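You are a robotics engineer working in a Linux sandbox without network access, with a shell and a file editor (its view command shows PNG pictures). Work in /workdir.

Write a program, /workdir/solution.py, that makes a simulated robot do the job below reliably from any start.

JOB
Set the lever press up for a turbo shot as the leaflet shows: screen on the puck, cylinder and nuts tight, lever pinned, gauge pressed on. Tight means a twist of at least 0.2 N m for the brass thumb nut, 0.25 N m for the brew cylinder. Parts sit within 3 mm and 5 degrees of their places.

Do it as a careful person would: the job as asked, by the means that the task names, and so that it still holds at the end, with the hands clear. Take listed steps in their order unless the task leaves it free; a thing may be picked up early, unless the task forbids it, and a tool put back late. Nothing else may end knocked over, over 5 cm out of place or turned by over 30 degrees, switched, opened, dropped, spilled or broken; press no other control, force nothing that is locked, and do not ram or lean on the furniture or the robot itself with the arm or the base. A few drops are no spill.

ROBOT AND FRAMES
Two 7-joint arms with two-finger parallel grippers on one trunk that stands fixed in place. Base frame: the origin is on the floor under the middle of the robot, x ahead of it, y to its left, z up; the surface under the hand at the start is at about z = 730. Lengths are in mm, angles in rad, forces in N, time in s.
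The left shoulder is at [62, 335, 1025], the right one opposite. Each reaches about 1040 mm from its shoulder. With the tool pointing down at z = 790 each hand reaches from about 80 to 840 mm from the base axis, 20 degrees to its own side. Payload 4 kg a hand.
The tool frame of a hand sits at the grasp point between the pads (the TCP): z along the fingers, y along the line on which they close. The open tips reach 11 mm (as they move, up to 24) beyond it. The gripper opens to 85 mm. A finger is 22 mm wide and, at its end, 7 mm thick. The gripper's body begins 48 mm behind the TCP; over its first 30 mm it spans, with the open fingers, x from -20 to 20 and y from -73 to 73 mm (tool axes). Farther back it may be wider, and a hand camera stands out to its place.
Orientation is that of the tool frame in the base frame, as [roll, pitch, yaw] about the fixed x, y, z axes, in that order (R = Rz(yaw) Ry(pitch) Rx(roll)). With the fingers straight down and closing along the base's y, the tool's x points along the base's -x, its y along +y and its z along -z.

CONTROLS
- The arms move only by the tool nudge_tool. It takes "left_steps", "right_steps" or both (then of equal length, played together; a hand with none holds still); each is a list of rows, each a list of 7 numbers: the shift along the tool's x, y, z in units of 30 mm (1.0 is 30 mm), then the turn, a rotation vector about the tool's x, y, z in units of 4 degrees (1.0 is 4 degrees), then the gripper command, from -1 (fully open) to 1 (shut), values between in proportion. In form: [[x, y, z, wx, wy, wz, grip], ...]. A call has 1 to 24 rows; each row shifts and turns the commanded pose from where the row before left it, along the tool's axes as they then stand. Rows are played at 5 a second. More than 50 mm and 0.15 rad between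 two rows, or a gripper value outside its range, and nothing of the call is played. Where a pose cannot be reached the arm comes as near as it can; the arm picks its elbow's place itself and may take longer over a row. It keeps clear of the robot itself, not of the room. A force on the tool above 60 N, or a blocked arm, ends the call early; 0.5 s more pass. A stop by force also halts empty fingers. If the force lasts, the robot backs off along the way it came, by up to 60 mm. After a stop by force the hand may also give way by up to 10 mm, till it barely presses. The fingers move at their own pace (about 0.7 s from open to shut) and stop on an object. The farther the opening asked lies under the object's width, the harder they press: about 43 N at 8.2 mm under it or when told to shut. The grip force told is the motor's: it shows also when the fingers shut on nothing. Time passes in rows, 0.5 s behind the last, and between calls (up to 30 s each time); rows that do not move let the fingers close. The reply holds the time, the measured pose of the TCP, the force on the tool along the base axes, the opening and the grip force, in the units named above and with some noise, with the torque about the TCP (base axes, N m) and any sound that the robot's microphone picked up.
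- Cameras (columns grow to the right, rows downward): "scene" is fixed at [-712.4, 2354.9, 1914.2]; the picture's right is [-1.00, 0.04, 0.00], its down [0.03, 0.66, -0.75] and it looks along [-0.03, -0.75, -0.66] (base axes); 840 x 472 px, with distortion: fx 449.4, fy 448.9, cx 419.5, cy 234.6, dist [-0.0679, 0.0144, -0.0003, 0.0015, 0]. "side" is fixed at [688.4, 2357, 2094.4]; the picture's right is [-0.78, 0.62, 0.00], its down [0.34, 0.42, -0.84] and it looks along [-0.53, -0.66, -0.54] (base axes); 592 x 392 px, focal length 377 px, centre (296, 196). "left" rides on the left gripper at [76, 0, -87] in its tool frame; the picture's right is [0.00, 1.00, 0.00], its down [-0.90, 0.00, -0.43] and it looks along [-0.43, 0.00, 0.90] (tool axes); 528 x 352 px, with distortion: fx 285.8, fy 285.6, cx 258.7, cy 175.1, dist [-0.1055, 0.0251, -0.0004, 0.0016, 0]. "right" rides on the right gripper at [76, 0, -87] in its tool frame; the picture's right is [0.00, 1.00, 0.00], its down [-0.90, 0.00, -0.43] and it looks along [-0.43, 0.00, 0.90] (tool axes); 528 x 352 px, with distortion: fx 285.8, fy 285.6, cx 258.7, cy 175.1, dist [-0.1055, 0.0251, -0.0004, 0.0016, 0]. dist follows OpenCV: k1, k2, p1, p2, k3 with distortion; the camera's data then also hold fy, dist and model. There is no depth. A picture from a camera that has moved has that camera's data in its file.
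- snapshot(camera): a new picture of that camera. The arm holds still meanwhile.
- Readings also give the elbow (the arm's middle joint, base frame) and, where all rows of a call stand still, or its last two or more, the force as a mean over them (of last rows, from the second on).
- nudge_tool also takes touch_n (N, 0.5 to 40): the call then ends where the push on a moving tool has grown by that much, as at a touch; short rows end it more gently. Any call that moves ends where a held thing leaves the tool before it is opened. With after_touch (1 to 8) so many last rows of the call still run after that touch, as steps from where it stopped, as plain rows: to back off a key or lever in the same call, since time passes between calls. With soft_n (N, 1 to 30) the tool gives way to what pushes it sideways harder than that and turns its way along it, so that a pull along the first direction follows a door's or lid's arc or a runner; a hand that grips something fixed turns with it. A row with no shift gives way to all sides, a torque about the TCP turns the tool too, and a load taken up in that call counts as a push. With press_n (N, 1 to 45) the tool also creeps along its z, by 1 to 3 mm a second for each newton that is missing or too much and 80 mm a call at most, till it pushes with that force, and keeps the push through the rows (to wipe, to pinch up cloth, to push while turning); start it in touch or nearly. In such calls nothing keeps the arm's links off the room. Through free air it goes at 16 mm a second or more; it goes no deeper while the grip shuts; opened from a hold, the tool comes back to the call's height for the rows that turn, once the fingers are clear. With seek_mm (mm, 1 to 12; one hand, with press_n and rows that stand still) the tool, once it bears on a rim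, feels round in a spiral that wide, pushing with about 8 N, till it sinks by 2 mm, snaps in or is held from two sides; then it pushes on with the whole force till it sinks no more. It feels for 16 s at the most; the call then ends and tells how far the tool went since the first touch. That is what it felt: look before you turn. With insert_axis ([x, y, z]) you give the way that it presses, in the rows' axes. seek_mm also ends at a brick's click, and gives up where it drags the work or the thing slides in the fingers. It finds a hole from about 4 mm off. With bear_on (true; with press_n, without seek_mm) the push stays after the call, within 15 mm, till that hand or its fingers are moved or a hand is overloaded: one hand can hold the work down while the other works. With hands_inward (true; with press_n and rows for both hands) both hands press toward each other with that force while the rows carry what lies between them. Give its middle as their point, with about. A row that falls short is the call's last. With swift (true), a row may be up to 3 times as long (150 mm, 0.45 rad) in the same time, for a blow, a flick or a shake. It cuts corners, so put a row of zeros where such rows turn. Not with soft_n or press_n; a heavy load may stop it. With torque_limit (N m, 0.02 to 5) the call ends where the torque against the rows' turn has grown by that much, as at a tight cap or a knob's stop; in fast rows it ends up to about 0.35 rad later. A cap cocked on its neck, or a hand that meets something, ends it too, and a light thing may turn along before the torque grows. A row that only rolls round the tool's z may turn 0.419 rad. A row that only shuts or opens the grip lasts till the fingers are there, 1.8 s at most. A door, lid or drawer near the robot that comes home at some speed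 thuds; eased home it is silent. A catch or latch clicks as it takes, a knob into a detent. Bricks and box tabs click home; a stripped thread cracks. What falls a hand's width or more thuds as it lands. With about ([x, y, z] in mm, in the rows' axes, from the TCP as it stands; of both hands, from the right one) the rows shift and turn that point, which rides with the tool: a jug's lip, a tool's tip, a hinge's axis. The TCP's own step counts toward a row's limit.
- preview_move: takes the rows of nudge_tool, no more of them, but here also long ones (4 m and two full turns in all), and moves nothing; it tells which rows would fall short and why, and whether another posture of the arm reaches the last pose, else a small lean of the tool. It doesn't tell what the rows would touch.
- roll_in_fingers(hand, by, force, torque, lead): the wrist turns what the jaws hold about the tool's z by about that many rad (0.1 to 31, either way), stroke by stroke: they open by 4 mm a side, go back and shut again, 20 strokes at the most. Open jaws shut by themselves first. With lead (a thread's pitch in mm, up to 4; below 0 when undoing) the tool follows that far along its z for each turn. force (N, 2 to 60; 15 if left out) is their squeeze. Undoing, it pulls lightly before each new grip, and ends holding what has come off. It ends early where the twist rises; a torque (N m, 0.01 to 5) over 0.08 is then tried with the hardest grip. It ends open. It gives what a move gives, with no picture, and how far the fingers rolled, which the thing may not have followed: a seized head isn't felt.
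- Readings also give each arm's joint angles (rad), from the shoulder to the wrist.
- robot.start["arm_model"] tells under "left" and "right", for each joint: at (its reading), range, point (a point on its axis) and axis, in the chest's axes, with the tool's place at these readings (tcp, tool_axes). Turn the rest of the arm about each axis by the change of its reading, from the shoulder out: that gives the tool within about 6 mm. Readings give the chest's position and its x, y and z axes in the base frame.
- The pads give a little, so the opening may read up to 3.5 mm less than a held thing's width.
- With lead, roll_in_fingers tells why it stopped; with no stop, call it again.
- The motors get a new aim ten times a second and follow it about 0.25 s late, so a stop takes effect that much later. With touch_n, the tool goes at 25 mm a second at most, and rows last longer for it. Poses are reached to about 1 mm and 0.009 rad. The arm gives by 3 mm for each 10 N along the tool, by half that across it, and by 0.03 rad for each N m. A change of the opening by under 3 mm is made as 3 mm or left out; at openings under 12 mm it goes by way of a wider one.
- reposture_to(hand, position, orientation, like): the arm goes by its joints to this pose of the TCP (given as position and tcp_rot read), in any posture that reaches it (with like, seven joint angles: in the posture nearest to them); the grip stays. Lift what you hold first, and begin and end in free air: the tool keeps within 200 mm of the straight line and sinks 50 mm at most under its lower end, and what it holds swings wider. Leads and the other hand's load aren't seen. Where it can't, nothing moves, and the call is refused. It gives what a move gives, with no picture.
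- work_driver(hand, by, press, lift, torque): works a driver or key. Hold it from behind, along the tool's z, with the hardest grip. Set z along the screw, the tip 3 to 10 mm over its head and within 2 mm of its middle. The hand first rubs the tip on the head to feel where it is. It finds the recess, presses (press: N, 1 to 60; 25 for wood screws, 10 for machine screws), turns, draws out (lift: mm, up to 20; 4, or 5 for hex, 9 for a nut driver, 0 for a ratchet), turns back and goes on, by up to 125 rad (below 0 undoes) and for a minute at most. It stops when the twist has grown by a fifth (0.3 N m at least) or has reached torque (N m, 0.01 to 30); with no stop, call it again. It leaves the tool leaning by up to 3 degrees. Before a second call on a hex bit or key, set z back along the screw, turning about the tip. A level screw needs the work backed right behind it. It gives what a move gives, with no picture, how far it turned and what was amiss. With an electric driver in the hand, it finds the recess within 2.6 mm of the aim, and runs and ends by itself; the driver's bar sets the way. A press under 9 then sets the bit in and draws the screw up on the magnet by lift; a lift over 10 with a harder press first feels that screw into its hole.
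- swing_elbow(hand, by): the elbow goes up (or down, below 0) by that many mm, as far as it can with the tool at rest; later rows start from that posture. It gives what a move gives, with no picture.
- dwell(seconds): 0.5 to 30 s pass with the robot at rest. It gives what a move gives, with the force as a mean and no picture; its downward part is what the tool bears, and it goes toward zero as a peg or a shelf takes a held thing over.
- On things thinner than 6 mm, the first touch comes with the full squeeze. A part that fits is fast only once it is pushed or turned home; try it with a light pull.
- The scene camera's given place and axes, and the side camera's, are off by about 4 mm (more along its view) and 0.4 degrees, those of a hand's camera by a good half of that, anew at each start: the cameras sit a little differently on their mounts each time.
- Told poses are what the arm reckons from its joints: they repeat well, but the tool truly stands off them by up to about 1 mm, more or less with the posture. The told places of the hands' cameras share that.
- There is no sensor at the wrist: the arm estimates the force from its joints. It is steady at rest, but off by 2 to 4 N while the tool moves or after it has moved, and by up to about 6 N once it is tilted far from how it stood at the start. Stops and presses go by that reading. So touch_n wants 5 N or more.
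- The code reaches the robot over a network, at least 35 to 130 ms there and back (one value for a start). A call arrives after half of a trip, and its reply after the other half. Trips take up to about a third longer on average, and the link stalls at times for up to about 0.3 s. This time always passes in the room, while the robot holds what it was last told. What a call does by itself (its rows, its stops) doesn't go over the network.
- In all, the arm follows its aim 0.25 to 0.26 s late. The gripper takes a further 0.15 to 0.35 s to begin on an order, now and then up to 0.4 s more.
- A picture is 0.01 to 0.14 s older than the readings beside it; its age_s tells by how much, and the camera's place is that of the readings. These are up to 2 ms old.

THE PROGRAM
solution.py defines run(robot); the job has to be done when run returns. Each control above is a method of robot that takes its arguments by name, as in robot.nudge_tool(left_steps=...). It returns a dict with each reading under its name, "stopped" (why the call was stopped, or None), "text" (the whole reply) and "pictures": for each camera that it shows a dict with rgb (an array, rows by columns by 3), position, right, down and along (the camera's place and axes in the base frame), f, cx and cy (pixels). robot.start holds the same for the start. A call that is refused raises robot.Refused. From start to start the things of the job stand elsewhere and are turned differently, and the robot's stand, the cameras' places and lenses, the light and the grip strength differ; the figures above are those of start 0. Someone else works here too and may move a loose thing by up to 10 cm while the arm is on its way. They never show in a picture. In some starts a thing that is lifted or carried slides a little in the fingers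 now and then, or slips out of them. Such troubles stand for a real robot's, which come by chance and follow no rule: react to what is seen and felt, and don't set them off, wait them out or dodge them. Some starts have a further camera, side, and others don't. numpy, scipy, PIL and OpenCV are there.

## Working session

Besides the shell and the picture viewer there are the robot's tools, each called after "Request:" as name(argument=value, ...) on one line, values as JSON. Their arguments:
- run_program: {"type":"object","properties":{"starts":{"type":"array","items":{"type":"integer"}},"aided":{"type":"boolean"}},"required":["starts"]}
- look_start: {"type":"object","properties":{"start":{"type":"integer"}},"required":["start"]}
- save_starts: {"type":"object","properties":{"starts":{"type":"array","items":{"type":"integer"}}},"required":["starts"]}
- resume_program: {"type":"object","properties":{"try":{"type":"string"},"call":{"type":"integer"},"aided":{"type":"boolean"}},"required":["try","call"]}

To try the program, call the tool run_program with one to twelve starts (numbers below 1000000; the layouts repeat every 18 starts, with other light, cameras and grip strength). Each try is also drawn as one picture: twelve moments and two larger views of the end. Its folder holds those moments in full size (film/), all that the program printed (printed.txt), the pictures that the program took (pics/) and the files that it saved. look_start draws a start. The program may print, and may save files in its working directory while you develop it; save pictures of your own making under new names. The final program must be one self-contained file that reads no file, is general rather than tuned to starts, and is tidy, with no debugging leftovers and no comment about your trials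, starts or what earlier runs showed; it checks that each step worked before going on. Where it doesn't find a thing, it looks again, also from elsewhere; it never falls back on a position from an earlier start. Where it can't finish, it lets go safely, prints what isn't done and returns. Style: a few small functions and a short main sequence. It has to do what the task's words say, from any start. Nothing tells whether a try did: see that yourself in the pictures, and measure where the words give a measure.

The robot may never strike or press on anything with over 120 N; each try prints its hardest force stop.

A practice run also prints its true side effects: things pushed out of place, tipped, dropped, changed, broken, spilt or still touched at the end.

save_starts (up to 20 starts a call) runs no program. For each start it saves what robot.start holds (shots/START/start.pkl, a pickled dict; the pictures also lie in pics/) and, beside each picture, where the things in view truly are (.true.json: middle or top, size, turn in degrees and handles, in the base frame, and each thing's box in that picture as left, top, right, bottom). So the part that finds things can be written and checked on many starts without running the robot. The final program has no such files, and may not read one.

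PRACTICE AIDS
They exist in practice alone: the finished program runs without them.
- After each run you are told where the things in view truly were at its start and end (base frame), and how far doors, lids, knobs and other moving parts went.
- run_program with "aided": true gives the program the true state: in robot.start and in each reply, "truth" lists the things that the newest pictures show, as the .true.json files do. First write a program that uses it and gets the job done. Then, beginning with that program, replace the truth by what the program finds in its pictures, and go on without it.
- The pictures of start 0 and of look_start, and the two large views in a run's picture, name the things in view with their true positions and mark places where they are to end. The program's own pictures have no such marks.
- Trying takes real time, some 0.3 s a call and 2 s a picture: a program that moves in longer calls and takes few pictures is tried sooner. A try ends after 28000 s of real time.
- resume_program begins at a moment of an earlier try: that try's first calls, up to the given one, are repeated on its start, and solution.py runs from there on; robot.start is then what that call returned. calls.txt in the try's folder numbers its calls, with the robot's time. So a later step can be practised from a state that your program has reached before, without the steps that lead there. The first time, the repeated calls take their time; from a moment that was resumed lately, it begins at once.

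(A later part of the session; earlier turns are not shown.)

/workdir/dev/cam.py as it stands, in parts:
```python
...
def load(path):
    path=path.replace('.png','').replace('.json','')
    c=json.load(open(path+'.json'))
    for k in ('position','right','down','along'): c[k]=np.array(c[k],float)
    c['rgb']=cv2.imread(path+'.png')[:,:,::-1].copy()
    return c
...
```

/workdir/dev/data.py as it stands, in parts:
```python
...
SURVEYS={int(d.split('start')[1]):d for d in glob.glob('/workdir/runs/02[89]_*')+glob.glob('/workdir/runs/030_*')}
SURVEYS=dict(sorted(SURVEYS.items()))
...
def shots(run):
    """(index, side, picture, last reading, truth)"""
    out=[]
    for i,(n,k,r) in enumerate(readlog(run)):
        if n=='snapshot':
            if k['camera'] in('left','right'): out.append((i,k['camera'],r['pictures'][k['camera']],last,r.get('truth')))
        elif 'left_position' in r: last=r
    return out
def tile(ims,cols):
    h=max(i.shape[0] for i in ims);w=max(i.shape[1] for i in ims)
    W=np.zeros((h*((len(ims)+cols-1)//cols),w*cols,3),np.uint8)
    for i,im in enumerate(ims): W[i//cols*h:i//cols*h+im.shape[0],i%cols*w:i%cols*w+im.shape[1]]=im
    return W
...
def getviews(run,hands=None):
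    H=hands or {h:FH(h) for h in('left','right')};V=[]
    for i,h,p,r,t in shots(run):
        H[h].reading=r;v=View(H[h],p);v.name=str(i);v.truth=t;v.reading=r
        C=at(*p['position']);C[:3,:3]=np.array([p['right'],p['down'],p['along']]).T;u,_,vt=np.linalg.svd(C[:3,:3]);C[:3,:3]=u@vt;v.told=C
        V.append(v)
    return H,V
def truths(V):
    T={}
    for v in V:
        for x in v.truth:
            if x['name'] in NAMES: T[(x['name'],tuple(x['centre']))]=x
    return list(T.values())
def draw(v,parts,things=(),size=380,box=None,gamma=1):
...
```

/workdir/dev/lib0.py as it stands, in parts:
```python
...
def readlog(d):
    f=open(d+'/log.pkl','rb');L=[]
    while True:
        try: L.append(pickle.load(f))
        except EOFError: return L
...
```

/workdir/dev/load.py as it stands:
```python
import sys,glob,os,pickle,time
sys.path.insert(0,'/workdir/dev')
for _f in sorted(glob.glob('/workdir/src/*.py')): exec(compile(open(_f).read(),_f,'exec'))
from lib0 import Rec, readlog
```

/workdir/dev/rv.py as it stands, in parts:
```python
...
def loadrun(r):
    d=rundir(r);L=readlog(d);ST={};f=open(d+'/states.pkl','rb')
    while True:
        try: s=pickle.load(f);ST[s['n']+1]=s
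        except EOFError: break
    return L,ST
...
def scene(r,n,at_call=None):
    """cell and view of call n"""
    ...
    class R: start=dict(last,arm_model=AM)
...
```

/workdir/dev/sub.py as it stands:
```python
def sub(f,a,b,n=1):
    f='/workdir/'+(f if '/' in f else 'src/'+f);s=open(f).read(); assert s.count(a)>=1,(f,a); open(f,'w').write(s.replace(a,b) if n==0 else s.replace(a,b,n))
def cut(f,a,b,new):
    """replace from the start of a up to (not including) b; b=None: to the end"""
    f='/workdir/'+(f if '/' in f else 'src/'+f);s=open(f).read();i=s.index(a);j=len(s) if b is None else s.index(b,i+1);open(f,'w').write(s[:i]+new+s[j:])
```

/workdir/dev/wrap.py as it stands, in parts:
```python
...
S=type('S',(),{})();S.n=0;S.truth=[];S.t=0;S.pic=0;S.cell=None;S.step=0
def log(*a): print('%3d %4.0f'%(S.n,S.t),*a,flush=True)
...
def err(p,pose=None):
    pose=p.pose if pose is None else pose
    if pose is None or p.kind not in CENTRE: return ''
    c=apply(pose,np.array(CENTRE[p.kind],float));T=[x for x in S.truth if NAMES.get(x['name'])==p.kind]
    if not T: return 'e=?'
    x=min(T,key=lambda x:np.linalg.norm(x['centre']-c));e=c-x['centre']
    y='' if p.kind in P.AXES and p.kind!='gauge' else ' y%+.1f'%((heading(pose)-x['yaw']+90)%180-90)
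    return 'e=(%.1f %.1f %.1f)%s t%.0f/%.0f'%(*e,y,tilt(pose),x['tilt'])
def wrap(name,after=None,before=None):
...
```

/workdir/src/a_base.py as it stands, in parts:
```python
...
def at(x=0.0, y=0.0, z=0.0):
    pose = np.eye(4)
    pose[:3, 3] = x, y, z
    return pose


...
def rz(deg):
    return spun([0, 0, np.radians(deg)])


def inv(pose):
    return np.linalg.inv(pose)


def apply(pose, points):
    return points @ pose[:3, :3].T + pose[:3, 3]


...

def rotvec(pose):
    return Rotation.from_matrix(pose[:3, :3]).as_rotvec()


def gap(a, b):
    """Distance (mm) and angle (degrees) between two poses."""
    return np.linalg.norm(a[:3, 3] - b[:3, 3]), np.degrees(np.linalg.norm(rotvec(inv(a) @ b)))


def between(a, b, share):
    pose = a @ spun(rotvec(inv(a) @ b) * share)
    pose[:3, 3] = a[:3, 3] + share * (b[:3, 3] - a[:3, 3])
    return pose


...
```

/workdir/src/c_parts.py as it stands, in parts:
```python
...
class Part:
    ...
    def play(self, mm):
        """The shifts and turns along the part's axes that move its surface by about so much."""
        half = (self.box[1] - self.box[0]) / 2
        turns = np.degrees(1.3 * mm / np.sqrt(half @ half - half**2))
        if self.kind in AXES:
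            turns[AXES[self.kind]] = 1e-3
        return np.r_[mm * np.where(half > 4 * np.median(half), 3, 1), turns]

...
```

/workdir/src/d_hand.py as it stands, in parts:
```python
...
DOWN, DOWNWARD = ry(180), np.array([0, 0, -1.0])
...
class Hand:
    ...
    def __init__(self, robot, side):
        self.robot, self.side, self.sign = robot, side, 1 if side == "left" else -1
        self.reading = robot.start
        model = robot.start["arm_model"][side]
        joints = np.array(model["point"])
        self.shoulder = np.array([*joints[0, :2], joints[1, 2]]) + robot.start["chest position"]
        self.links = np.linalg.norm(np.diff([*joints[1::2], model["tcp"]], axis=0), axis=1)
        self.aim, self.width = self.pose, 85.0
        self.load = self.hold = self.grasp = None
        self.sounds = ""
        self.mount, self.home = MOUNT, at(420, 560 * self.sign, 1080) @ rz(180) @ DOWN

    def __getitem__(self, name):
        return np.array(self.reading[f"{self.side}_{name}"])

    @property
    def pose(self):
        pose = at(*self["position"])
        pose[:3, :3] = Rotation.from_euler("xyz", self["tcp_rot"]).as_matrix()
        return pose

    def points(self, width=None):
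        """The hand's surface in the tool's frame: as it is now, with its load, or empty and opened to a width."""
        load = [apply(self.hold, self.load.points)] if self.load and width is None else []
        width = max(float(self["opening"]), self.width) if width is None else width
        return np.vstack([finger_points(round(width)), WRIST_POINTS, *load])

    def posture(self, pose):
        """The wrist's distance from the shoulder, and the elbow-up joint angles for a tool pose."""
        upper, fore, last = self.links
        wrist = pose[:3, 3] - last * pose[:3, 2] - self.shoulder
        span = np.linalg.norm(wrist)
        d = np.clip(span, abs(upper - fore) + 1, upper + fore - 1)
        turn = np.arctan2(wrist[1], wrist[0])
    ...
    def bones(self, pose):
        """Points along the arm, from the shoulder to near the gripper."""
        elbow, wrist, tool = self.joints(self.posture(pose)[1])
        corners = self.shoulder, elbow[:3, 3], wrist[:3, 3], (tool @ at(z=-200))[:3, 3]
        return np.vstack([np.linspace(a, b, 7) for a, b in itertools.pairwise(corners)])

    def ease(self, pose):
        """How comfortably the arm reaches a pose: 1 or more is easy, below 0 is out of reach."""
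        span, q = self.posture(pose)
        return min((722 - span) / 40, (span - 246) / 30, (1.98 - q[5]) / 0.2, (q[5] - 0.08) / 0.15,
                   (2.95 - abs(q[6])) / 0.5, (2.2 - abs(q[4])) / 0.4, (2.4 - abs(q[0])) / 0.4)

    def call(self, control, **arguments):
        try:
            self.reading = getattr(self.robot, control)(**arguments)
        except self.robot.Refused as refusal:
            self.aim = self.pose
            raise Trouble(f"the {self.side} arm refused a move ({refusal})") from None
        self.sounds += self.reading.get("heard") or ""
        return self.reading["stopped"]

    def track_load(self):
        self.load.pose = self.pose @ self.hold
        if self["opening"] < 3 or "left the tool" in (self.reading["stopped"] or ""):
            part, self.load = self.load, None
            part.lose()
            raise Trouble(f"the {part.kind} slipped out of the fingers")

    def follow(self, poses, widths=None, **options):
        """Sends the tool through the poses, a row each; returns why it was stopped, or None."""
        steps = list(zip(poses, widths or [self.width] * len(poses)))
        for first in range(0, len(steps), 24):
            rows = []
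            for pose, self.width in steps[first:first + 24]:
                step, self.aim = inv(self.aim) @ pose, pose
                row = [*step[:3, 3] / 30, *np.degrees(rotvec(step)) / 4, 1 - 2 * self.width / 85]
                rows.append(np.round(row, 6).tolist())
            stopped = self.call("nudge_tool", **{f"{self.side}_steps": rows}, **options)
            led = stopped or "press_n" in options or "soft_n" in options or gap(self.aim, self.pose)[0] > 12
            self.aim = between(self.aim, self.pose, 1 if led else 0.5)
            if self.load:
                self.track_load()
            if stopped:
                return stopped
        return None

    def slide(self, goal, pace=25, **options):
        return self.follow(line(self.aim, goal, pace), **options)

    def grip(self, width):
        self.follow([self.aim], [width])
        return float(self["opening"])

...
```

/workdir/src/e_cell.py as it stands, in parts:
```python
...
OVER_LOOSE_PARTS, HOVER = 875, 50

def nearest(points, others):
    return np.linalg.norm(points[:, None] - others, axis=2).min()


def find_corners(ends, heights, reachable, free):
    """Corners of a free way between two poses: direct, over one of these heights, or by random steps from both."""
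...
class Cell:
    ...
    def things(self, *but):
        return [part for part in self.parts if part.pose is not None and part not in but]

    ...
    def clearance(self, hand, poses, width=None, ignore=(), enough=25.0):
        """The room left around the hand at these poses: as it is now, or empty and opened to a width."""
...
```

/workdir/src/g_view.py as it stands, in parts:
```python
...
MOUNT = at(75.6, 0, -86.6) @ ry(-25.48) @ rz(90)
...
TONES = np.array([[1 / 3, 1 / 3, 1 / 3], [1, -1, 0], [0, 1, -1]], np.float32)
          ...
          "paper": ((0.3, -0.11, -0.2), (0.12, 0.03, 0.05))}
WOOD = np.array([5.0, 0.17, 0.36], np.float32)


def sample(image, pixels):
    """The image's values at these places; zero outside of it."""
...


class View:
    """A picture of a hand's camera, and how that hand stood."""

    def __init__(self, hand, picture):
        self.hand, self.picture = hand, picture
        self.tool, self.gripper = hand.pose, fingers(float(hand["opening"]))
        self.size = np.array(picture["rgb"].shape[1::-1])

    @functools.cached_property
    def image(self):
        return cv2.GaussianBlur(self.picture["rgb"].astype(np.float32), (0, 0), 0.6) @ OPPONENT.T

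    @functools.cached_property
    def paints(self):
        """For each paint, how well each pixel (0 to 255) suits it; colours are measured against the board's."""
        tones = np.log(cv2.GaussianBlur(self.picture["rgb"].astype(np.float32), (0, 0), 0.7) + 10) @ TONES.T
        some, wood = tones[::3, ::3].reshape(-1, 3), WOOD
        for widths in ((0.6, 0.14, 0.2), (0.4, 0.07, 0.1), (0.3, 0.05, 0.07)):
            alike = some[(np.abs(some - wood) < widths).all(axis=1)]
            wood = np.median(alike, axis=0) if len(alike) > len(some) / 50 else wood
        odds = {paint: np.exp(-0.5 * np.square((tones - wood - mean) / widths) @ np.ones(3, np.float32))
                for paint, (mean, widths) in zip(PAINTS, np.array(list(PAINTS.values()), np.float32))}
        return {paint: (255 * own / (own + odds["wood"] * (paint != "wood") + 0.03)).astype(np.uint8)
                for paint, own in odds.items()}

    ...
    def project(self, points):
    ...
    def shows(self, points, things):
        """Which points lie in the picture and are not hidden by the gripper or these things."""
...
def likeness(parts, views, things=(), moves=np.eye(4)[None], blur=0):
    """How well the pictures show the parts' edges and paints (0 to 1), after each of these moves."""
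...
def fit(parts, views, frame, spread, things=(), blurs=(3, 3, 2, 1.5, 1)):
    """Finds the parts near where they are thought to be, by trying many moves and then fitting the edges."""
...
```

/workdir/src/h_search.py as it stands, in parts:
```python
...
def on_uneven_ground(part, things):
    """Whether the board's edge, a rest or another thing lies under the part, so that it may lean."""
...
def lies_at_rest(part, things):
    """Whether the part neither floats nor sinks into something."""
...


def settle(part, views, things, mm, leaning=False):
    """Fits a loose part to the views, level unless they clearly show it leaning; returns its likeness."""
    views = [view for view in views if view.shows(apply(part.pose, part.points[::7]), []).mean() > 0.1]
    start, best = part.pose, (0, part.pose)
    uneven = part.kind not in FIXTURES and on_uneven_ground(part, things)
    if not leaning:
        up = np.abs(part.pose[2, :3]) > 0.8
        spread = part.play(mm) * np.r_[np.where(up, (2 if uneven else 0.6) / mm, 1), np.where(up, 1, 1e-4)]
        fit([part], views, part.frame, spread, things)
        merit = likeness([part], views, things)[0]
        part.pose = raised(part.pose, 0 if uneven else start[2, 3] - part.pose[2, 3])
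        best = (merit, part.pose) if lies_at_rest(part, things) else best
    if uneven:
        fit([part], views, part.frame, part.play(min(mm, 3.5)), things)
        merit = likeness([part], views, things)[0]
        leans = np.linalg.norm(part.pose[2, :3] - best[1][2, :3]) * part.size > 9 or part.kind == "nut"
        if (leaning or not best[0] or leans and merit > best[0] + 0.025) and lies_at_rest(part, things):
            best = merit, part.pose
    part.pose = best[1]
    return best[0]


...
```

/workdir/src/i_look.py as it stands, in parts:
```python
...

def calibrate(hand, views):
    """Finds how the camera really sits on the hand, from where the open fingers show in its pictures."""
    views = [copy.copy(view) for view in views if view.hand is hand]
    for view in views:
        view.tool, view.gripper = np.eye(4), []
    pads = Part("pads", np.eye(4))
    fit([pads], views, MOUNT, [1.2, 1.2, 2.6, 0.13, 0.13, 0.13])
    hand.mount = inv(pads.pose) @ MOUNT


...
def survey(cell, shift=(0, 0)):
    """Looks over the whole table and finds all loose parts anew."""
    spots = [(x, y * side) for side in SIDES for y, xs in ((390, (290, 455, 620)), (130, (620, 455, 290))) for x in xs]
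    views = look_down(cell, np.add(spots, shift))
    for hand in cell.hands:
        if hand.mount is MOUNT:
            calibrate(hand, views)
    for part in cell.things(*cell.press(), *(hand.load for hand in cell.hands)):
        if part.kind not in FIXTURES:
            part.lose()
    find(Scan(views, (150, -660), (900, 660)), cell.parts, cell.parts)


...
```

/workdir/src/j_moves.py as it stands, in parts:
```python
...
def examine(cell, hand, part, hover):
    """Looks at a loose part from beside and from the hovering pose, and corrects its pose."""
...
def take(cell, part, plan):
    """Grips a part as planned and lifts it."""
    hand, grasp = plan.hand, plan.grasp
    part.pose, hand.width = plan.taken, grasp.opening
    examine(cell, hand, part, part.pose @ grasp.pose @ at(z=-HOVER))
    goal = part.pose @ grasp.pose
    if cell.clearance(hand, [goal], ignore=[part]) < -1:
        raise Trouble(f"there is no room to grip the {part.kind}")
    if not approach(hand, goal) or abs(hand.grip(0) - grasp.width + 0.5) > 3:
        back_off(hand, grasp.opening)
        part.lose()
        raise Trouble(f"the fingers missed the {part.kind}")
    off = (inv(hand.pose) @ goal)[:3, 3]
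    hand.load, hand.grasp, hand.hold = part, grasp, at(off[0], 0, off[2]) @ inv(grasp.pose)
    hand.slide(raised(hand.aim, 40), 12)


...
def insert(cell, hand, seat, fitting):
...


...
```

View /workdir/v/a.png

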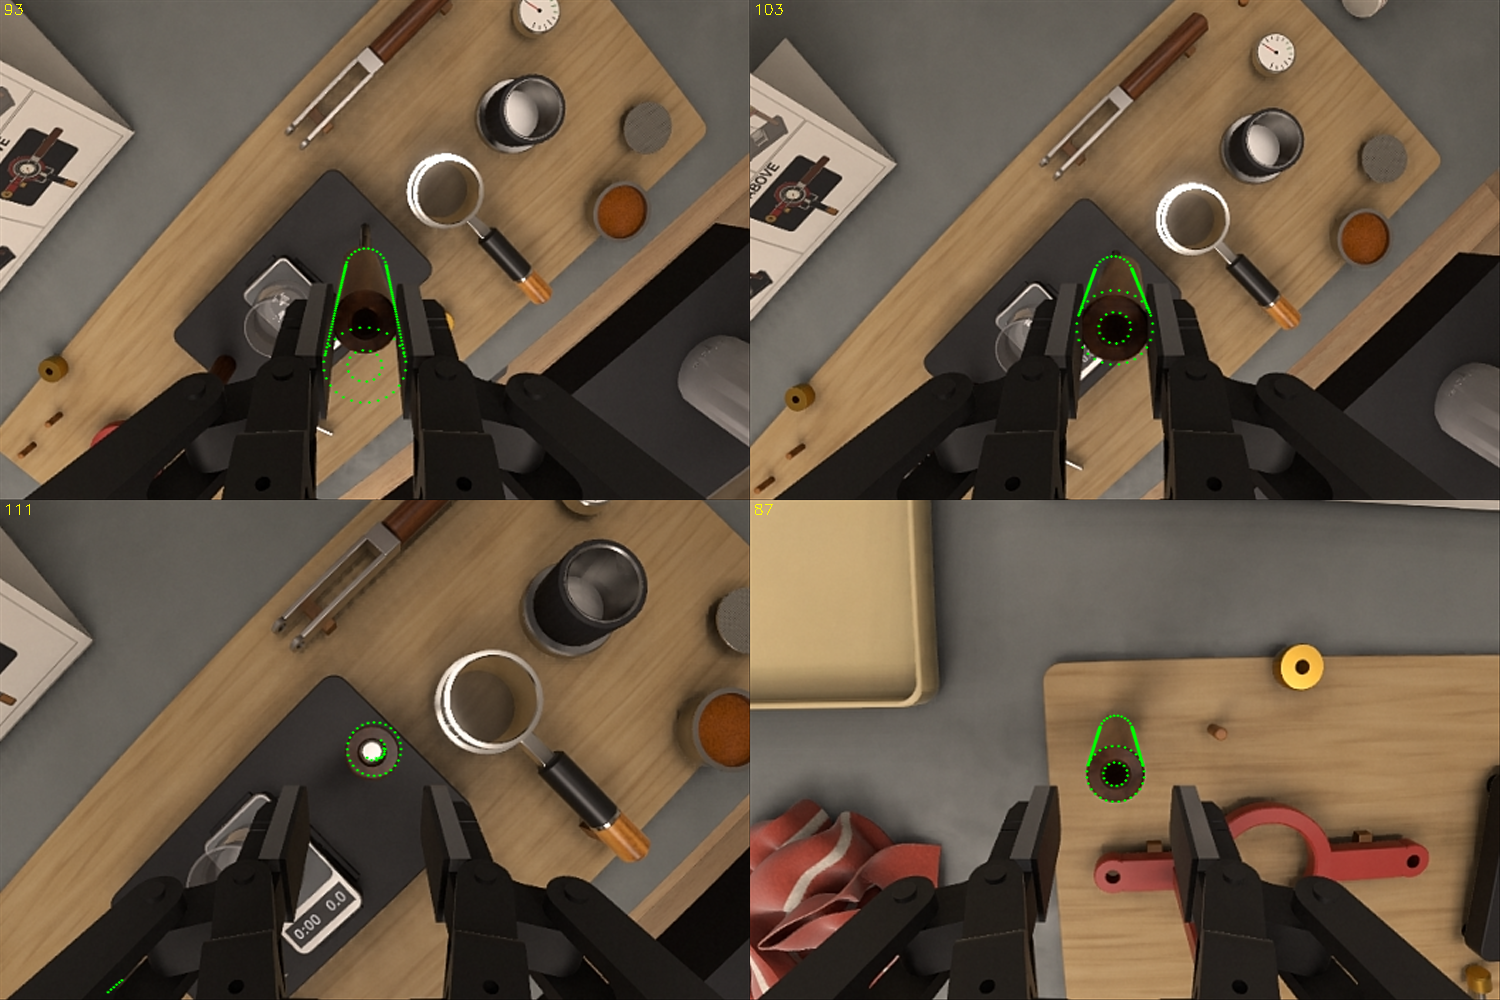

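```bash
cd /workdir; grep -n snapshot runs/034_start18/calls.txt | tail -4 | cut -c1-60;  grep -n snapshot runs/034_start21/calls.txt | sed -n '70,80p' | cut -c1-60; ulimit -v 3000000; cat > dev/rv2.py <<'E'
"""like rv.py for several runs: RUN/call:kinds:zoom"""
import sys; sys.path.insert(0,'/workdir/dev')
from rv import *
ims=[]
for a in sys.argv[1:]:
    r,a=a.split('/');n,kinds,z=(a.split(':')+['',''])[:3];c,v=scene(r,int(n));T=c.things()
    ps=[p for p in T if p.kind in kinds.split(',')] if kinds else [p for p in T if p.kind not in('board','leaflet')]
    if z:
        uv=v.project(apply(ps[0].pose,ps[0].middle));r=int(z);box=(uv[0]-r,uv[1]-r*2/3,uv[0]+r,uv[1]+r*2/3)
    else: box=(0,0,528,352)
    ims.append(draw(v,ps,T,size=750 if len(sys.argv)<6 else 500,box=box))
cv2.imwrite('/workdir/v/a.png',tile(ims,1 if len(ims)==1 else 2 if len(ims)<5 else 3))
E
```

```text
389:389 938.6 s snapshot
391:391 941.5 s snapshot
400:400 965.5 s snapshot
402:402 968.4 s snapshot
382:382 861.4 s snapshot
387:387 871.2 s snapshot
391:391 884.0 s snapshot
393:393 885.6 s snapshot
395:395 887.2 s snapshot
399:399 903.0 s snapshot
401:401 904.9 s snapshot
404:404 913.1 s snapshot
406:406 915.9 s snapshot
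408:408 918.3 s snapshot
412:412 956.4 s snapshot
```

```bash
cd /workdir; ulimit -v 3000000; timeout 200 python3 dev/rv2.py 034_start18/400:lever 034_start18/402:lever 034_start21/399:pin 034_start21/401:pin
```

```text
(no output)
```

View /workdir/v/a.png

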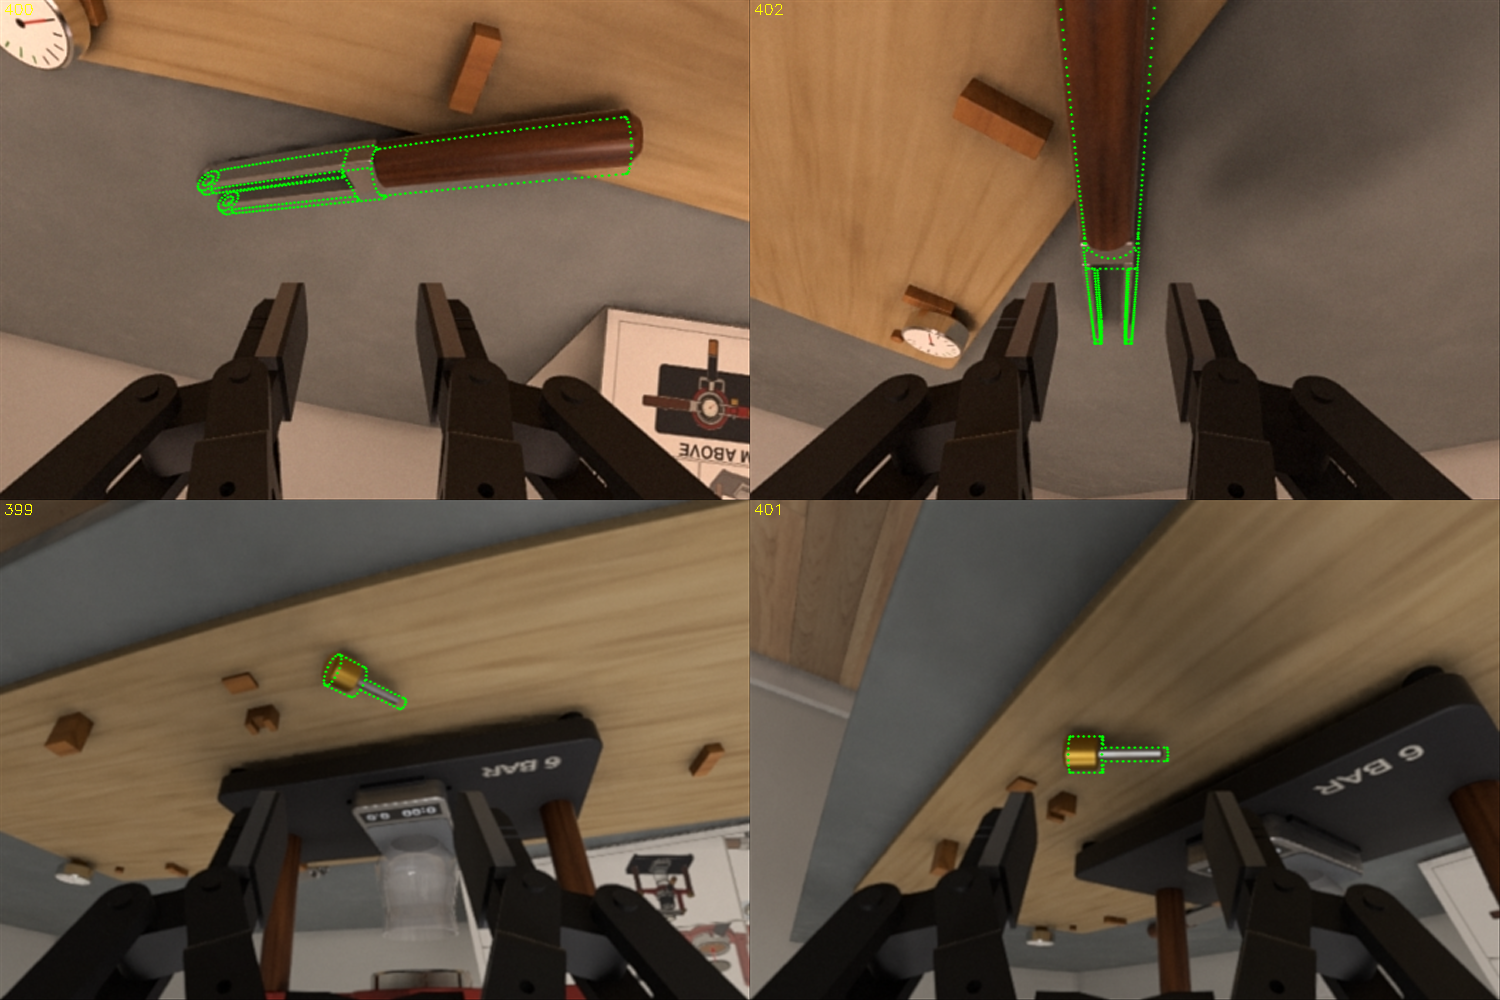

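```bash
cd /workdir; cat > dev/an8.py <<'E'
import sys; sys.path.insert(0,'/workdir/dev')
from rv import *
import load
for r,ns,k in (('034_start18',(400,402),'lever'),('034_start21',(399,401),'pin'),('034_start21',(391,393,395),'lever')):
    c,v=scene(r,ns[-1]);V=[scene(r,n)[1] for n in ns];p=c[k];T=c.things(p);wrap.S.truth=v.truth
    if p.pose is None: p.pose=scene(r,399)[0][k].pose
    print(r,k,'start',wrap.err(p),'m %.2f'%likeness([p],V,T)[0],'leans',p.leans,'uneven',on_uneven_ground(p,T),'rest',lies_at_rest(p,T));p0=p.pose
    b=load.blend;load.blend=lambda e,q:(print('   edges %.2f paints %.2f'%(e[0],q[0])) if len(e)==1 else 0,b(e,q))[1]
    print(' settle',settle(p,V,T,2.5,p.leans),wrap.err(p));p.pose=p0
    fit([p],V,p.frame,p.play(2.5),T);pts=apply(p.pose,p.points)
    print(' free fit',wrap.err(p),'m %.2f'%likeness([p],V,T)[0],'rest',lies_at_rest(p,T),pts[:,2].min(),[(t.kind,round(t.clearance(pts,6),1)) for t in T if t.clearance(pts,6)<6]);load.blend=b
E
ulimit -v 3000000; timeout 300 python3 dev/an8.py
```

```text
034_start18 lever start e=(2.6 -0.7 0.3) y+0.2 t9/11 m 0.14 leans False uneven True rest True
   edges 0.48 paints 0.10
   edges 0.51 paints 0.10
 settle 0.3040892925315034 e=(0.5 -1.3 -2.4) y-0.2 t9/11
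   edges 0.51 paints 0.10
 free fit e=(0.2 -1.1 -2.4) y-0.3 t11/11 m 0.31 rest True 728.4563180521839 [('board', np.float64(-1.7))]
034_start21 pin start e=(2.0 1.5 -0.2) t30/0 m 0.25 leans True uneven False rest True
 settle 0 e=(2.0 1.5 -0.2) t30/0
   edges 0.34 paints 0.79
 free fit e=(0.7 0.2 -2.3) t30/0 m 0.52 rest True 738.4270339766646 [('board', np.float64(-1.6))]
034_start21 lever start e=(2.4 2.2 1.5) y-1.1 t10/150 m 0.59 leans False uneven True rest True
   edges 0.44 paints 0.77
   edges 0.43 paints 0.77
 settle 0.5878665820883899 e=(2.4 2.2 1.4) y-1.1 t10/150
   edges 0.44 paints 0.77
 free fit e=(2.4 2.2 1.2) y-1.1 t11/150 m 0.59 rest True 729.4596798525376 [('board', np.float64(2.2))]
```

```bash
cd /workdir; ulimit -v 3000000; timeout 200 python3 dev/rv2.py 034_start20/490:pin:70 033/434:pin:70 034_start19/407:pin:70 034_start20/464:pin:60 034_start18/391:pin:60 034_start20/487:lever,bridge:200; cat > dev/an9.py <<'E'
import sys; sys.path.insert(0,'/workdir/dev')
from rv import *
for r in sys.argv[1:]:
    L,ST=loadrun(r);out={'left':[],'right':[]}
    for n in ST:
        c,v=scene(r,n)
        tones = np.log(cv2.GaussianBlur(v.picture["rgb"].astype(np.float32), (0, 0), 0.7) + 10) @ TONES.T
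        some, wood = tones[::3, ::3].reshape(-1, 3), WOOD
        for widths in ((0.6, 0.14, 0.2), (0.4, 0.07, 0.1), (0.3, 0.05, 0.07)):
            alike = some[(np.abs(some - wood) < widths).all(axis=1)]
            wood = np.median(alike, axis=0) if len(alike) > len(some) / 50 else wood
        B=scene(r,max(ST))[0]['board'];pts=apply(B.pose,B.points[B.points[:,2]==0][::7]);pts=pts[v.shows(pts,c.things(c['board']))]
        t=np.median(sample(tones,v.project(pts)),axis=0) if len(pts)>30 else np.full(3,np.nan)
        out[v.hand.side].append([*wood,*t])
    for s,o in out.items():
        o=np.array(o);print(r,s,'\n',np.nanpercentile(o,[0,10,50,90,100],axis=0).round(2))
E
timeout 400 python3 dev/an9.py 034_start18 034_start21
```

```text
034_start18 left 
 [[4.87 0.23 0.34 4.87 0.23 0.34]
 [4.96 0.23 0.35 4.93 0.23 0.35]
 [5.05 0.24 0.36 5.02 0.24 0.36]
 [5.13 0.24 0.37 5.12 0.24 0.37]
 [5.21 0.24 0.38 5.22 0.24 0.38]]
034_start18 right 
 [[4.63 0.15 0.14 4.71 0.31 0.39]
 [4.74 0.26 0.26 4.76 0.31 0.39]
 [4.91 0.32 0.4  4.92 0.32 0.4 ]
 [5.02 0.32 0.41 4.99 0.32 0.42]
 [5.05 0.32 0.41 5.03 0.33 0.43]]
034_start21 left 
 [[4.71 0.19 0.29 4.68 0.19 0.3 ]
 [4.77 0.19 0.31 4.73 0.19 0.31]
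 [4.85 0.19 0.31 4.84 0.19 0.31]
 [4.91 0.2  0.32 4.9  0.2  0.32]
 [4.94 0.2  0.32 4.92 0.2  0.32]]
034_start21 right 
 [[4.56 0.18 0.29 4.55 0.18 0.28]
 [4.64 0.19 0.3  4.6  0.18 0.3 ]
 [4.72 0.19 0.3  4.71 0.19 0.31]
 [4.78 0.19 0.31 4.77 0.19 0.31]
 [4.83 0.19 0.32 4.84 0.19 0.32]]
```

View /workdir/v/a.png

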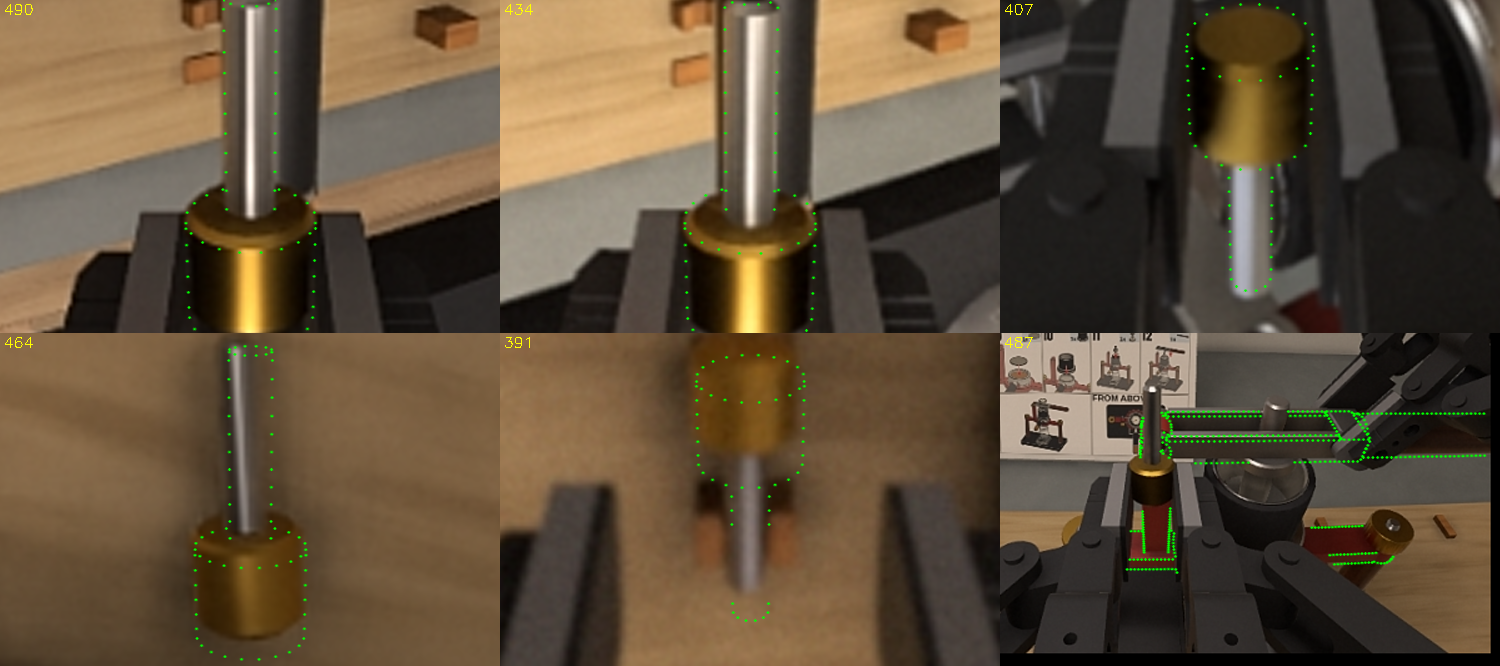

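```bash
cd /workdir; cat runs/03[234]_*/printed.txt | awk '/ examine /{k=$4} / took /{w[k]=w[k]" "substr($4,3)} END{for(k in w) print k,w[k]}'; cat runs/03[34]_*/printed.txt | grep " misfit " | awk '{k=$4; s[k]=s[k]" | "$5" "$6" "substr($7,3)} END{for(k in s) print k,s[k]}' | sed 's/mm//g; s/deg//g'; grep -h "misfit scale\|misfit screen\|misfit basket\|misfit glass" runs/034*/printed.txt | awk '{print $4, $(NF-4),$(NF-3),$(NF-2),$(NF-1),$NF}' | sort | cut -c1-70; cat runs/03[34]_*/printed.txt | grep "twist" | awk '{print $4,$7,$9}' | tr '\n' ';'
```

```text
gauge  39.4 39.5 39.5
screen  48.3 48.3 49.3 49.0 48.6 49.1
basket  59.2 59.2 59.5 59.7 59.5 59.2
pillar  22.1 21.1 22.1 21.1 22.1 22.1 22.0 21.3 22.0 21.3 22.1 21.2
nut  27.2 26.9 27.9 26.9 27.5 27.9 28.1 28.1 28.0 27.6 27.9 27.3
piston  10.9 10.9 10.9 10.6 10.8 10.7
scale  58.1 58.1 58.1 58.1 58.1 58.0 58.1
pin  42.2 15.6 15.6 15.6 15.6 15.7
glass  53.7 54.1 55.1 53.6 53.5 53.5
cylinder  57.1 57.1 58.1 57.8 57.7 58.0
bridge  16.0 16.0 16.0 16.0 16.0 16.1 16.0 16.0
lever  22.4 22.4 22.4
portafilter  21.1 21.1 21.1 21.3 67.9 21.3 21.2
gauge  | 0.7 0.7 0.63 | 1.7 1.6 0.63 | 1.0 1.2 0.64
screen  | 0.3 1.6 0.69 | 0.7 2.3 0.65 | 0.7 0.7 0.69 | 0.4 1.4 0.68 | 1.0 5.1 0.62
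basket  | 1.4 0.5 0.71 | 0.5 1.3 0.67 | 1.3 0.6 0.71 | 1.8 0.5 0.73 | 1.4 1.1 0.72
pillar  | 0.4 0.4 0.55 | 1.1 0.4 0.50 | 1.4 0.5 0.65 | 2.7 0.6 0.39 | 0.9 1.0 0.58 | 4.1 0.6 0.63 | 0.9 0.2 0.58 | 0.6 1.1 0.17 | 1.2 0.4 0.60 | 2.6 0.2 0.54
nut  | 1.0 2.0 0.62 | 0.6 1.8 0.58 | 0.4 1.1 0.63 | 0.7 2.2 0.58 | 1.0 0.9 0.67 | 0.9 2.2 0.65 | 0.6 0.9 0.41 | 0.2 2.2 0.60 | 0.8 2.1 0.63 | 0.4 0.6 0.64 | 1.1 1.8 0.65 | 0.7 1.4 0.60 | 0.8 2.3 0.57 | 0.8 2.9 0.55 | 0.9 2.2 0.63 | 0.7 2.9 0.45 | 1.0 1.5 0.66 | 0.9 2.4 0.58 | 0.2 1.7 0.68 | 0.5 1.2 0.57
piston  | 1.1 0.2 0.46 | 0.8 0.4 0.47 | 0.3 0.4 0.50 | 0.1 0.3 0.46 | 0.6 0.9 0.49
scale  | 1.3 1.8 0.78 | 0.9 0.4 0.66 | 1.0 0.6 0.78 | 1.0 1.4 0.74 | 1.7 0.5 0.78 | 0.3 0.2 0.71
glass  | 2.4 1.5 0.38 | 1.1 0.3 0.39 | 2.2 0.3 0.40 | 1.0 0.7 0.34 | 1.2 0.1 0.35
cylinder  | 1.5 1.5 0.62 | 1.8 1.0 0.60 | 1.8 0.4 0.64 | 2.5 0.9 0.68 | 0.7 0.2 0.63 | 1.9 1.2 0.63 | 0.9 0.4 0.63 | 1.4 0.9 0.59 | 1.6 0.6 0.66 | 1.6 1.2 0.61
bridge  | 0.7 0.1 0.69 | 0.5 0.4 0.68 | 1.0 0.3 0.69 | 1.0 0.5 0.68 | 0.6 0.5 0.70
lever  | 1.2 1.4 0.58 | 0.9 3.3 0.64 | 2.7 2.8 0.57
portafilter  | 0.9 0.4 0.66 | 0.3 0.0 0.53 | 0.9 0.1 0.65 | 0.9 0.6 0.54 | 1.0 1.2 0.64
basket seat e=(-0.3 1.7 -0.2) t0/0
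basket seat e=(0.4 -0.0 -0.2) t0/0
basket seat e=(1.1 -0.7 -0.2) t0/0
basket seat e=(1.3 -1.8 -0.2) t0/0
glass seat e=(-0.3 -1.0 0.0) t0/0
glass seat e=(0.6 0.1 0.0) t0/0
glass seat e=(0.8 -1.1 0.0) t0/0
glass seat e=(0.9 -0.4 0.0) t0/0
scale e=(0.8 -0.7 0.5) y-0.0 t0/0
scale e=(0.8 1.3 0.5) y-0.6 t0/0
scale e=(1.2 -0.2 0.5) y-0.0 t0/0
scale e=(1.2 0.1 0.5) y+0.3 t0/0
scale e=(2.0 -0.2 0.5) y+1.8 t0/0
screen seat e=(0.4 -0.1 0.0) t0/0
screen seat e=(1.0 2.0 0.0) t0/0
screen seat e=(1.2 -0.3 0.0) t0/0
screen seat e=(1.2 -1.4 0.0) t0/0
(24, 0.45 0.24;(18, 0.39 0.23;(18, 0.45 0.33;(21, 0.61 0.28;(45, 0.12 0.22;(18, 0.38 0.28;(18, 1.21 0.31;(18, 0.84 0.38;(24, 0.54 0.33;(18, 0.86 0.37;(45, 0.03 0.30;(18, 0.65 0.28;(45, 0.05 0.35;(45, 0.11 0.34;(18, 0.23 0.35;(18, 1.04 0.29;(21, 0.54 0.34;(18, 0.32 0.31;(18, 1.06 0.49;
```

```bash
cd /workdir; cat > dev/an10.py <<'E'
"""twist sequences"""
import sys; sys.path.insert(0,'/workdir/dev')
from rv import *
for d in sorted(sum((glob.glob(f'/workdir/runs/{r}*') for r in sys.argv[1:]),[])):
    L=readlog(d);seq=[];print(d[-12:])
    for i,(n,k,x) in enumerate(L):
        if n!='nudge_tool': continue
        s='left' if 'left_steps' in k else 'right';R=np.array(k[s+'_steps']);T=x[s+'_ft_torque'][2]
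        if 'torque_limit' in k and x['stopped']: print('  ',i,s,'w%.0f'%x[s+'_opening'],'stop T %.2f'%T,'z %.1f'%x[s+'_position'][2],end=' ');seq=1
        elif seq and len(R)>2 and R[0,6]<1 and R[-1,6]==1: print('regrip %.2f:'%T,end=' ');h0=x[s+'_tcp_rot'][2]
        elif seq and len(R)==1 and R[0,6]==1: print('%.2f'%T,end=' ');h1=x[s+'_tcp_rot'][2]
        elif seq: print('| turned %.0f'%np.degrees((h0-h1+np.pi)%(2*np.pi)-np.pi));seq=0
E
ulimit -v 3000000; timeout 300 python3 dev/an10.py 033 034; grep -h "roll stop" runs/034*/printed.txt | awk '{print $6"/"$8, $10}' | tr '\n' ';'
```

```text
/033_start71
   195 left w27 stop T -0.06 z 914.9 regrip 0.08: 0.40 0.32 0.30 0.32 0.22 0.10 0.31 0.45 0.47 | turned 23
   252 right w27 stop T -0.03 z 915.7 regrip 0.06: 0.08 0.28 0.53 0.57 0.47 0.39 0.25 | turned 17
   342 left w58 stop T -0.49 z 952.1 regrip -0.08: 0.11 0.82 1.01 0.79 0.72 0.45 -0.05 | turned 14
/034_start18
   194 left w27 stop T -0.31 z 914.5 regrip 0.24: 0.30 0.41 0.27 0.10 0.03 0.37 0.61 0.48 | turned 21
   240 left w28 stop T -0.07 z 914.5 regrip 0.01: 0.18 0.16 0.13 0.11 0.13 -0.22 -0.06 -0.04 0.10 0.08 0.16 0.00 -0.03 0.12 0.12 regrip 0.10: | turned 45
   266 left w27 stop T -0.25 z 914.8 regrip 0.14: 0.39 0.47 0.39 0.50 0.33 0.38 0.24 | turned 18
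   358 left w58 stop T -0.30 z 952.6 regrip -0.07: 0.11 0.62 0.59 0.33 0.70 1.21 0.02 | turned 14
/034_start19
   191 right w27 stop T -0.26 z 914.9 regrip 0.26: 0.32 0.17 0.39 0.61 0.69 0.84 0.61 | turned 17
   247 left w28 stop T -0.20 z 914.8 regrip 0.12: 0.39 0.27 0.23 0.08 0.10 0.35 0.40 0.54 0.25 | turned 24
   341 left w58 stop T -0.88 z 952.4 regrip 0.14: 0.13 0.76 0.71 0.53 0.40 0.86 0.03 | turned 14
/034_start20
   154 left w28 stop T 0.21 z 914.9 regrip 0.01: 0.08 0.04 0.16 0.10 0.10 0.05 0.15 0.22 0.14 0.24 0.14 0.17 0.12 0.07 0.03 regrip 0.11: | turned 45
   220 left w27 stop T -0.24 z 915.8 regrip -0.01: 0.38 0.16 0.19 0.45 0.46 0.65 0.62 | turned 18
   274 right w28 stop T 0.09 z 915.3 regrip 0.06: 0.17 0.24 0.10 0.15 0.24 0.10 0.18 -0.06 0.01 0.06 0.18 0.03 0.09 0.03 0.05 regrip -0.01:    292 right w28 stop T 0.04 z 915.8 regrip 0.11: 0.25 0.03 -0.03 0.08 0.24 0.11 0.29 0.02 0.17 0.15 0.20 0.17 0.16 0.00 0.11 regrip 0.00:    310 right w27 stop T -0.09 z 916.3 regrip 0.25: 0.23 0.55 0.47 0.40 0.45 0.23 0.23 | turned 18
   430 left w58 stop T -0.29 z 952.2 regrip -0.02: -0.16 0.29 0.61 0.36 0.58 1.04 -0.03 | turned 14
/034_start21
   211 left w27 stop T -0.10 z 915.1 regrip 0.08: 0.49 0.36 0.28 0.23 0.28 0.42 0.54 0.37 | turned 21
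   269 right w28 stop T -0.17 z 914.8 regrip 0.18: 0.32 0.42 0.39 0.54 0.41 0.32 0.20 | turned 18
   359 left w58 stop T -0.52 z 951.4 regrip 0.12: 0.11 0.49 0.59 0.74 1.14 1.06 0.08 | turned 14
/034_start22
17/80 2177;162/200 1163;173/200 973;86/96 374;8/80 2173;176/200 2178;60/104 372;73/80 153;69/80 1990;41/200 1842;31/200 31;198/200 198;59/104 370;17/80 2178;165/200 2167;66/104 378;
```

```bash
cd /workdir; cp -r src /tmp/src_034; python3 - <<'E'
import sys; sys.path.insert(0,'dev')
from sub import *
# (a) the board's colour, once for each camera
cut('g_view.py','    @functools.cached_property\n    def paints(self):','        odds = {','''    @property
    def tones(self):
        """Each pixel's brightness and two colour ratios, as logarithms."""
        return np.log(cv2.GaussianBlur(self.picture["rgb"].astype(np.float32), (0, 0), 0.7) + 10) @ TONES.T

    @functools.cached_property
    def paints(self):
        """For each paint, how well each pixel (0 to 255) suits it; colours are measured against the board's."""
        tones = self.tones
        wood = commonest(tones[::3, ::3].reshape(-1, 3), self.hand.wood, (0.35, 0.03, 0.05))
''')
sub('g_view.py','WOOD = np.array([5.0, 0.17, 0.36], np.float32)\n','')
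sub('g_view.py','class View:','''def commonest(tones, guess, widths):
    """The typical tone among those that are near a guess."""
    for _ in range(3):
        near = tones[(np.abs(tones - guess) < widths).all(axis=1)]
        guess = np.median(near, axis=0) if len(near) > len(tones) / 50 else guess
    return guess


class View:''')
cut('i_look.py','def calibrate(','    for view in views:\n        view.tool','''def calibrate(hand, views):
    """Finds the board's colour in a hand's pictures and, from where its open fingers show, how its camera sits."""
    views = [copy.copy(view) for view in views if view.hand is hand]
    tones = np.vstack([view.tones[::3, ::3].reshape(-1, 3) for view in views])
    tones = tones[tones[:, 0] > np.median(tones[:, 0]) - 0.5]
    warmth = tones[:, 1] + tones[:, 2]
    hand.wood = commonest(tones, np.median(tones[warmth > np.percentile(warmth, 75)], axis=0), (0.35, 0.05, 0.07))
''')
sub('i_look.py','        if hand.mount is MOUNT:\n','        if hand.wood is None:\n')
sub('d_hand.py','''        self.mount, self.home = MOUNT, at(420, 560 * self.sign, 1080) @ rz(180) @ DOWN
''','''        self.mount, self.wood = MOUNT, None
        self.home = at(420, 560 * self.sign, 1080) @ rz(180) @ DOWN
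        self.neighbour = self.bones(self.home) * [1, -1, 1]
''')
# (d) keep away from the other arm at its home
cut('d_hand.py','        span, q = self.posture(pose)\n        return min((722','    def call(','''        span, q = self.posture(pose)
        wrist = pose[:3, 3] - np.outer([self.links[2], 200, 100], pose[:3, 2])
        return min((722 - span) / 40, (span - 246) / 30, (1.98 - q[5]) / 0.2, (q[5] - 0.08) / 0.15,
                   (2.95 - abs(q[6])) / 0.5, (2.2 - abs(q[4])) / 0.4, (2.4 - abs(q[0])) / 0.4,
                   (nearest(wrist, self.neighbour) - 140) / 60)

''')
sub('e_cell.py','''def nearest(points, others):
    return np.linalg.norm(points[:, None] - others, axis=2).min()


''','')
sub('a_base.py','def rotvec(','''def nearest(points, others):
    return np.linalg.norm(points[:, None] - others, axis=2).min()


def rotvec(''')
# (c) allowance for sliding
sub('d_hand.py','''        """The hand's surface in the tool's frame: as it is now, with its load, or empty and opened to a width."""
        load = [apply(self.hold, self.load.points)] if self.load and width is None else []
''','''        """The hand's surface in the tool's frame: with its load, which may slide, or empty and opened to a width."""
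        load = [apply(at(z=slid) @ self.hold, self.load.points) for slid in (0, 15) if self.load and width is None]
''')
# (e) a chunk that falls short ends the move
cut('d_hand.py','            led = stopped or','    def slide(','''            led = stopped or "press_n" in options or gap(self.aim, self.pose)[0] > 12
            self.aim = between(self.aim, self.pose, 1 if led else 0.5)
            if self.load:
                self.track_load()
            if led:
                return stopped
        return None

''')
# (b) poses stay plain while a part is examined
cut('h_search.py','    if uneven:\n        fit([part]','        fit([part], views, part.frame, part.play(min','    if uneven or leaning:\n')
cut('j_moves.py','    part.pose, hand.width = plan.taken','    if cell.clearance(hand, [goal]','''    tool, hand.width = inv(part.pose) @ plan.taken @ grasp.pose, grasp.opening
    examine(cell, hand, part, part.pose @ tool @ at(z=-HOVER))
    goal = part.pose @ tool
''')
sub('j_moves.py','abs(hand.grip(0) - grasp.width + 0.5) > 3','abs(hand.grip(0) - grasp.width) > 2.2')
E
cat > dev/t_wood.py <<'E'
import sys; sys.path.insert(0,'/workdir/dev')
from rv import *
import load
for d in list(SURVEYS.values())+sorted(glob.glob('/workdir/runs/034*')):
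    H,V=getviews(d);V=V[:12];shots.cache_clear();o=d[-11:]
    for h in H.values():
        load.fit=lambda *a:0;load.calibrate(h,V);T=[]
        for v in V:
            if v.hand is h:
                b=[x for x in truths(V) if x['name']=='press base'][0]['centre'];B=[x for w in V for x in w.truth if 'board' in x['name']]
                if B:
                    P=at(*B[0]['centre'][:2],740)@rz(B[0]['yaw']);pts=apply(P,np.array([(x,y,0) for x in range(-400,400,10) for y in range(-150,150,10)],float));pts=pts[v.shows(pts,[])];T.append(sample(v.tones,v.project(pts)) if len(pts) else np.zeros((0,3)))
        o+=' %s %s'%(h.wood.round(2),(np.median(np.vstack(T),axis=0)-h.wood).round(2) if T else '')
    print(o)
E
ulimit -v 3000000; timeout 500 python3 dev/t_wood.py
```

```text
/028_start0 [4.96 0.14 0.33]  [4.86 0.15 0.34] 
/028_start1 [4.9  0.2  0.33]  [4.9  0.2  0.32] 
/028_start2 [5.14 0.18 0.37] [-0.07 -0.   -0.01] [4.95 0.21 0.38] [-0.09 -0.   -0.01]
/029_start3 [4.8  0.19 0.31] [-0.09 -0.   -0.  ] [4.74 0.15 0.3 ] [-0.11 -0.01 -0.01]
/028_start4 [5.12 0.22 0.33] [-0.08 -0.   -0.01] [4.94 0.17 0.3 ] [-0.1  -0.   -0.01]
/029_start5 [4.96 0.16 0.33] [-0.07 -0.   -0.  ] [4.92 0.18 0.35] [-0.09 -0.01 -0.01]
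/029_start6 [4.8  0.13 0.29]  [4.68 0.13 0.24] 
/029_start7 [4.89 0.13 0.29]  [5.01 0.14 0.28] 
/029_start8 [5.12 0.17 0.32]  [5.   0.18 0.32] 
/029_start9 [5.02 0.14 0.3 ]  [4.92 0.19 0.31] 
029_start10 [5.02 0.13 0.3 ] [-0.08 -0.   -0.01] [4.89 0.17 0.32] [-0.07 -0.   -0.  ]
029_start11 [4.95 0.14 0.3 ] [-0.1  -0.   -0.01] [4.65 0.18 0.34] [-0.1  -0.01 -0.01]
029_start12 [5.02 0.15 0.23]  [4.85 0.19 0.31] 
029_start13 [5.02 0.15 0.35]  [4.98 0.16 0.36] 
029_start14 [5.09 0.16 0.31]  [4.95 0.16 0.33] 
029_start15 [5.03 0.18 0.31] [-0.1  -0.   -0.01] [4.96 0.15 0.29] [-0.12 -0.   -0.01]
030_start16 [5.   0.2  0.37]  [4.9  0.2  0.36] 
030_start71 [5.11 0.21 0.35]  [5.06 0.19 0.37] 
034_start18 [5.03 0.24 0.36]  [4.96 0.32 0.4 ] 
034_start19 [5.06 0.17 0.3 ]  [4.98 0.18 0.32] 
034_start20 [4.8  0.23 0.34]  [4.76 0.21 0.31] 
034_start21 [4.81 0.2  0.31]  [4.7  0.19 0.3 ] 
034_start22 [4.73 0.17 0.28] [-0.09 -0.   -0.01] [4.83 0.17 0.27] [-0.08 -0.01 -0.01]
```

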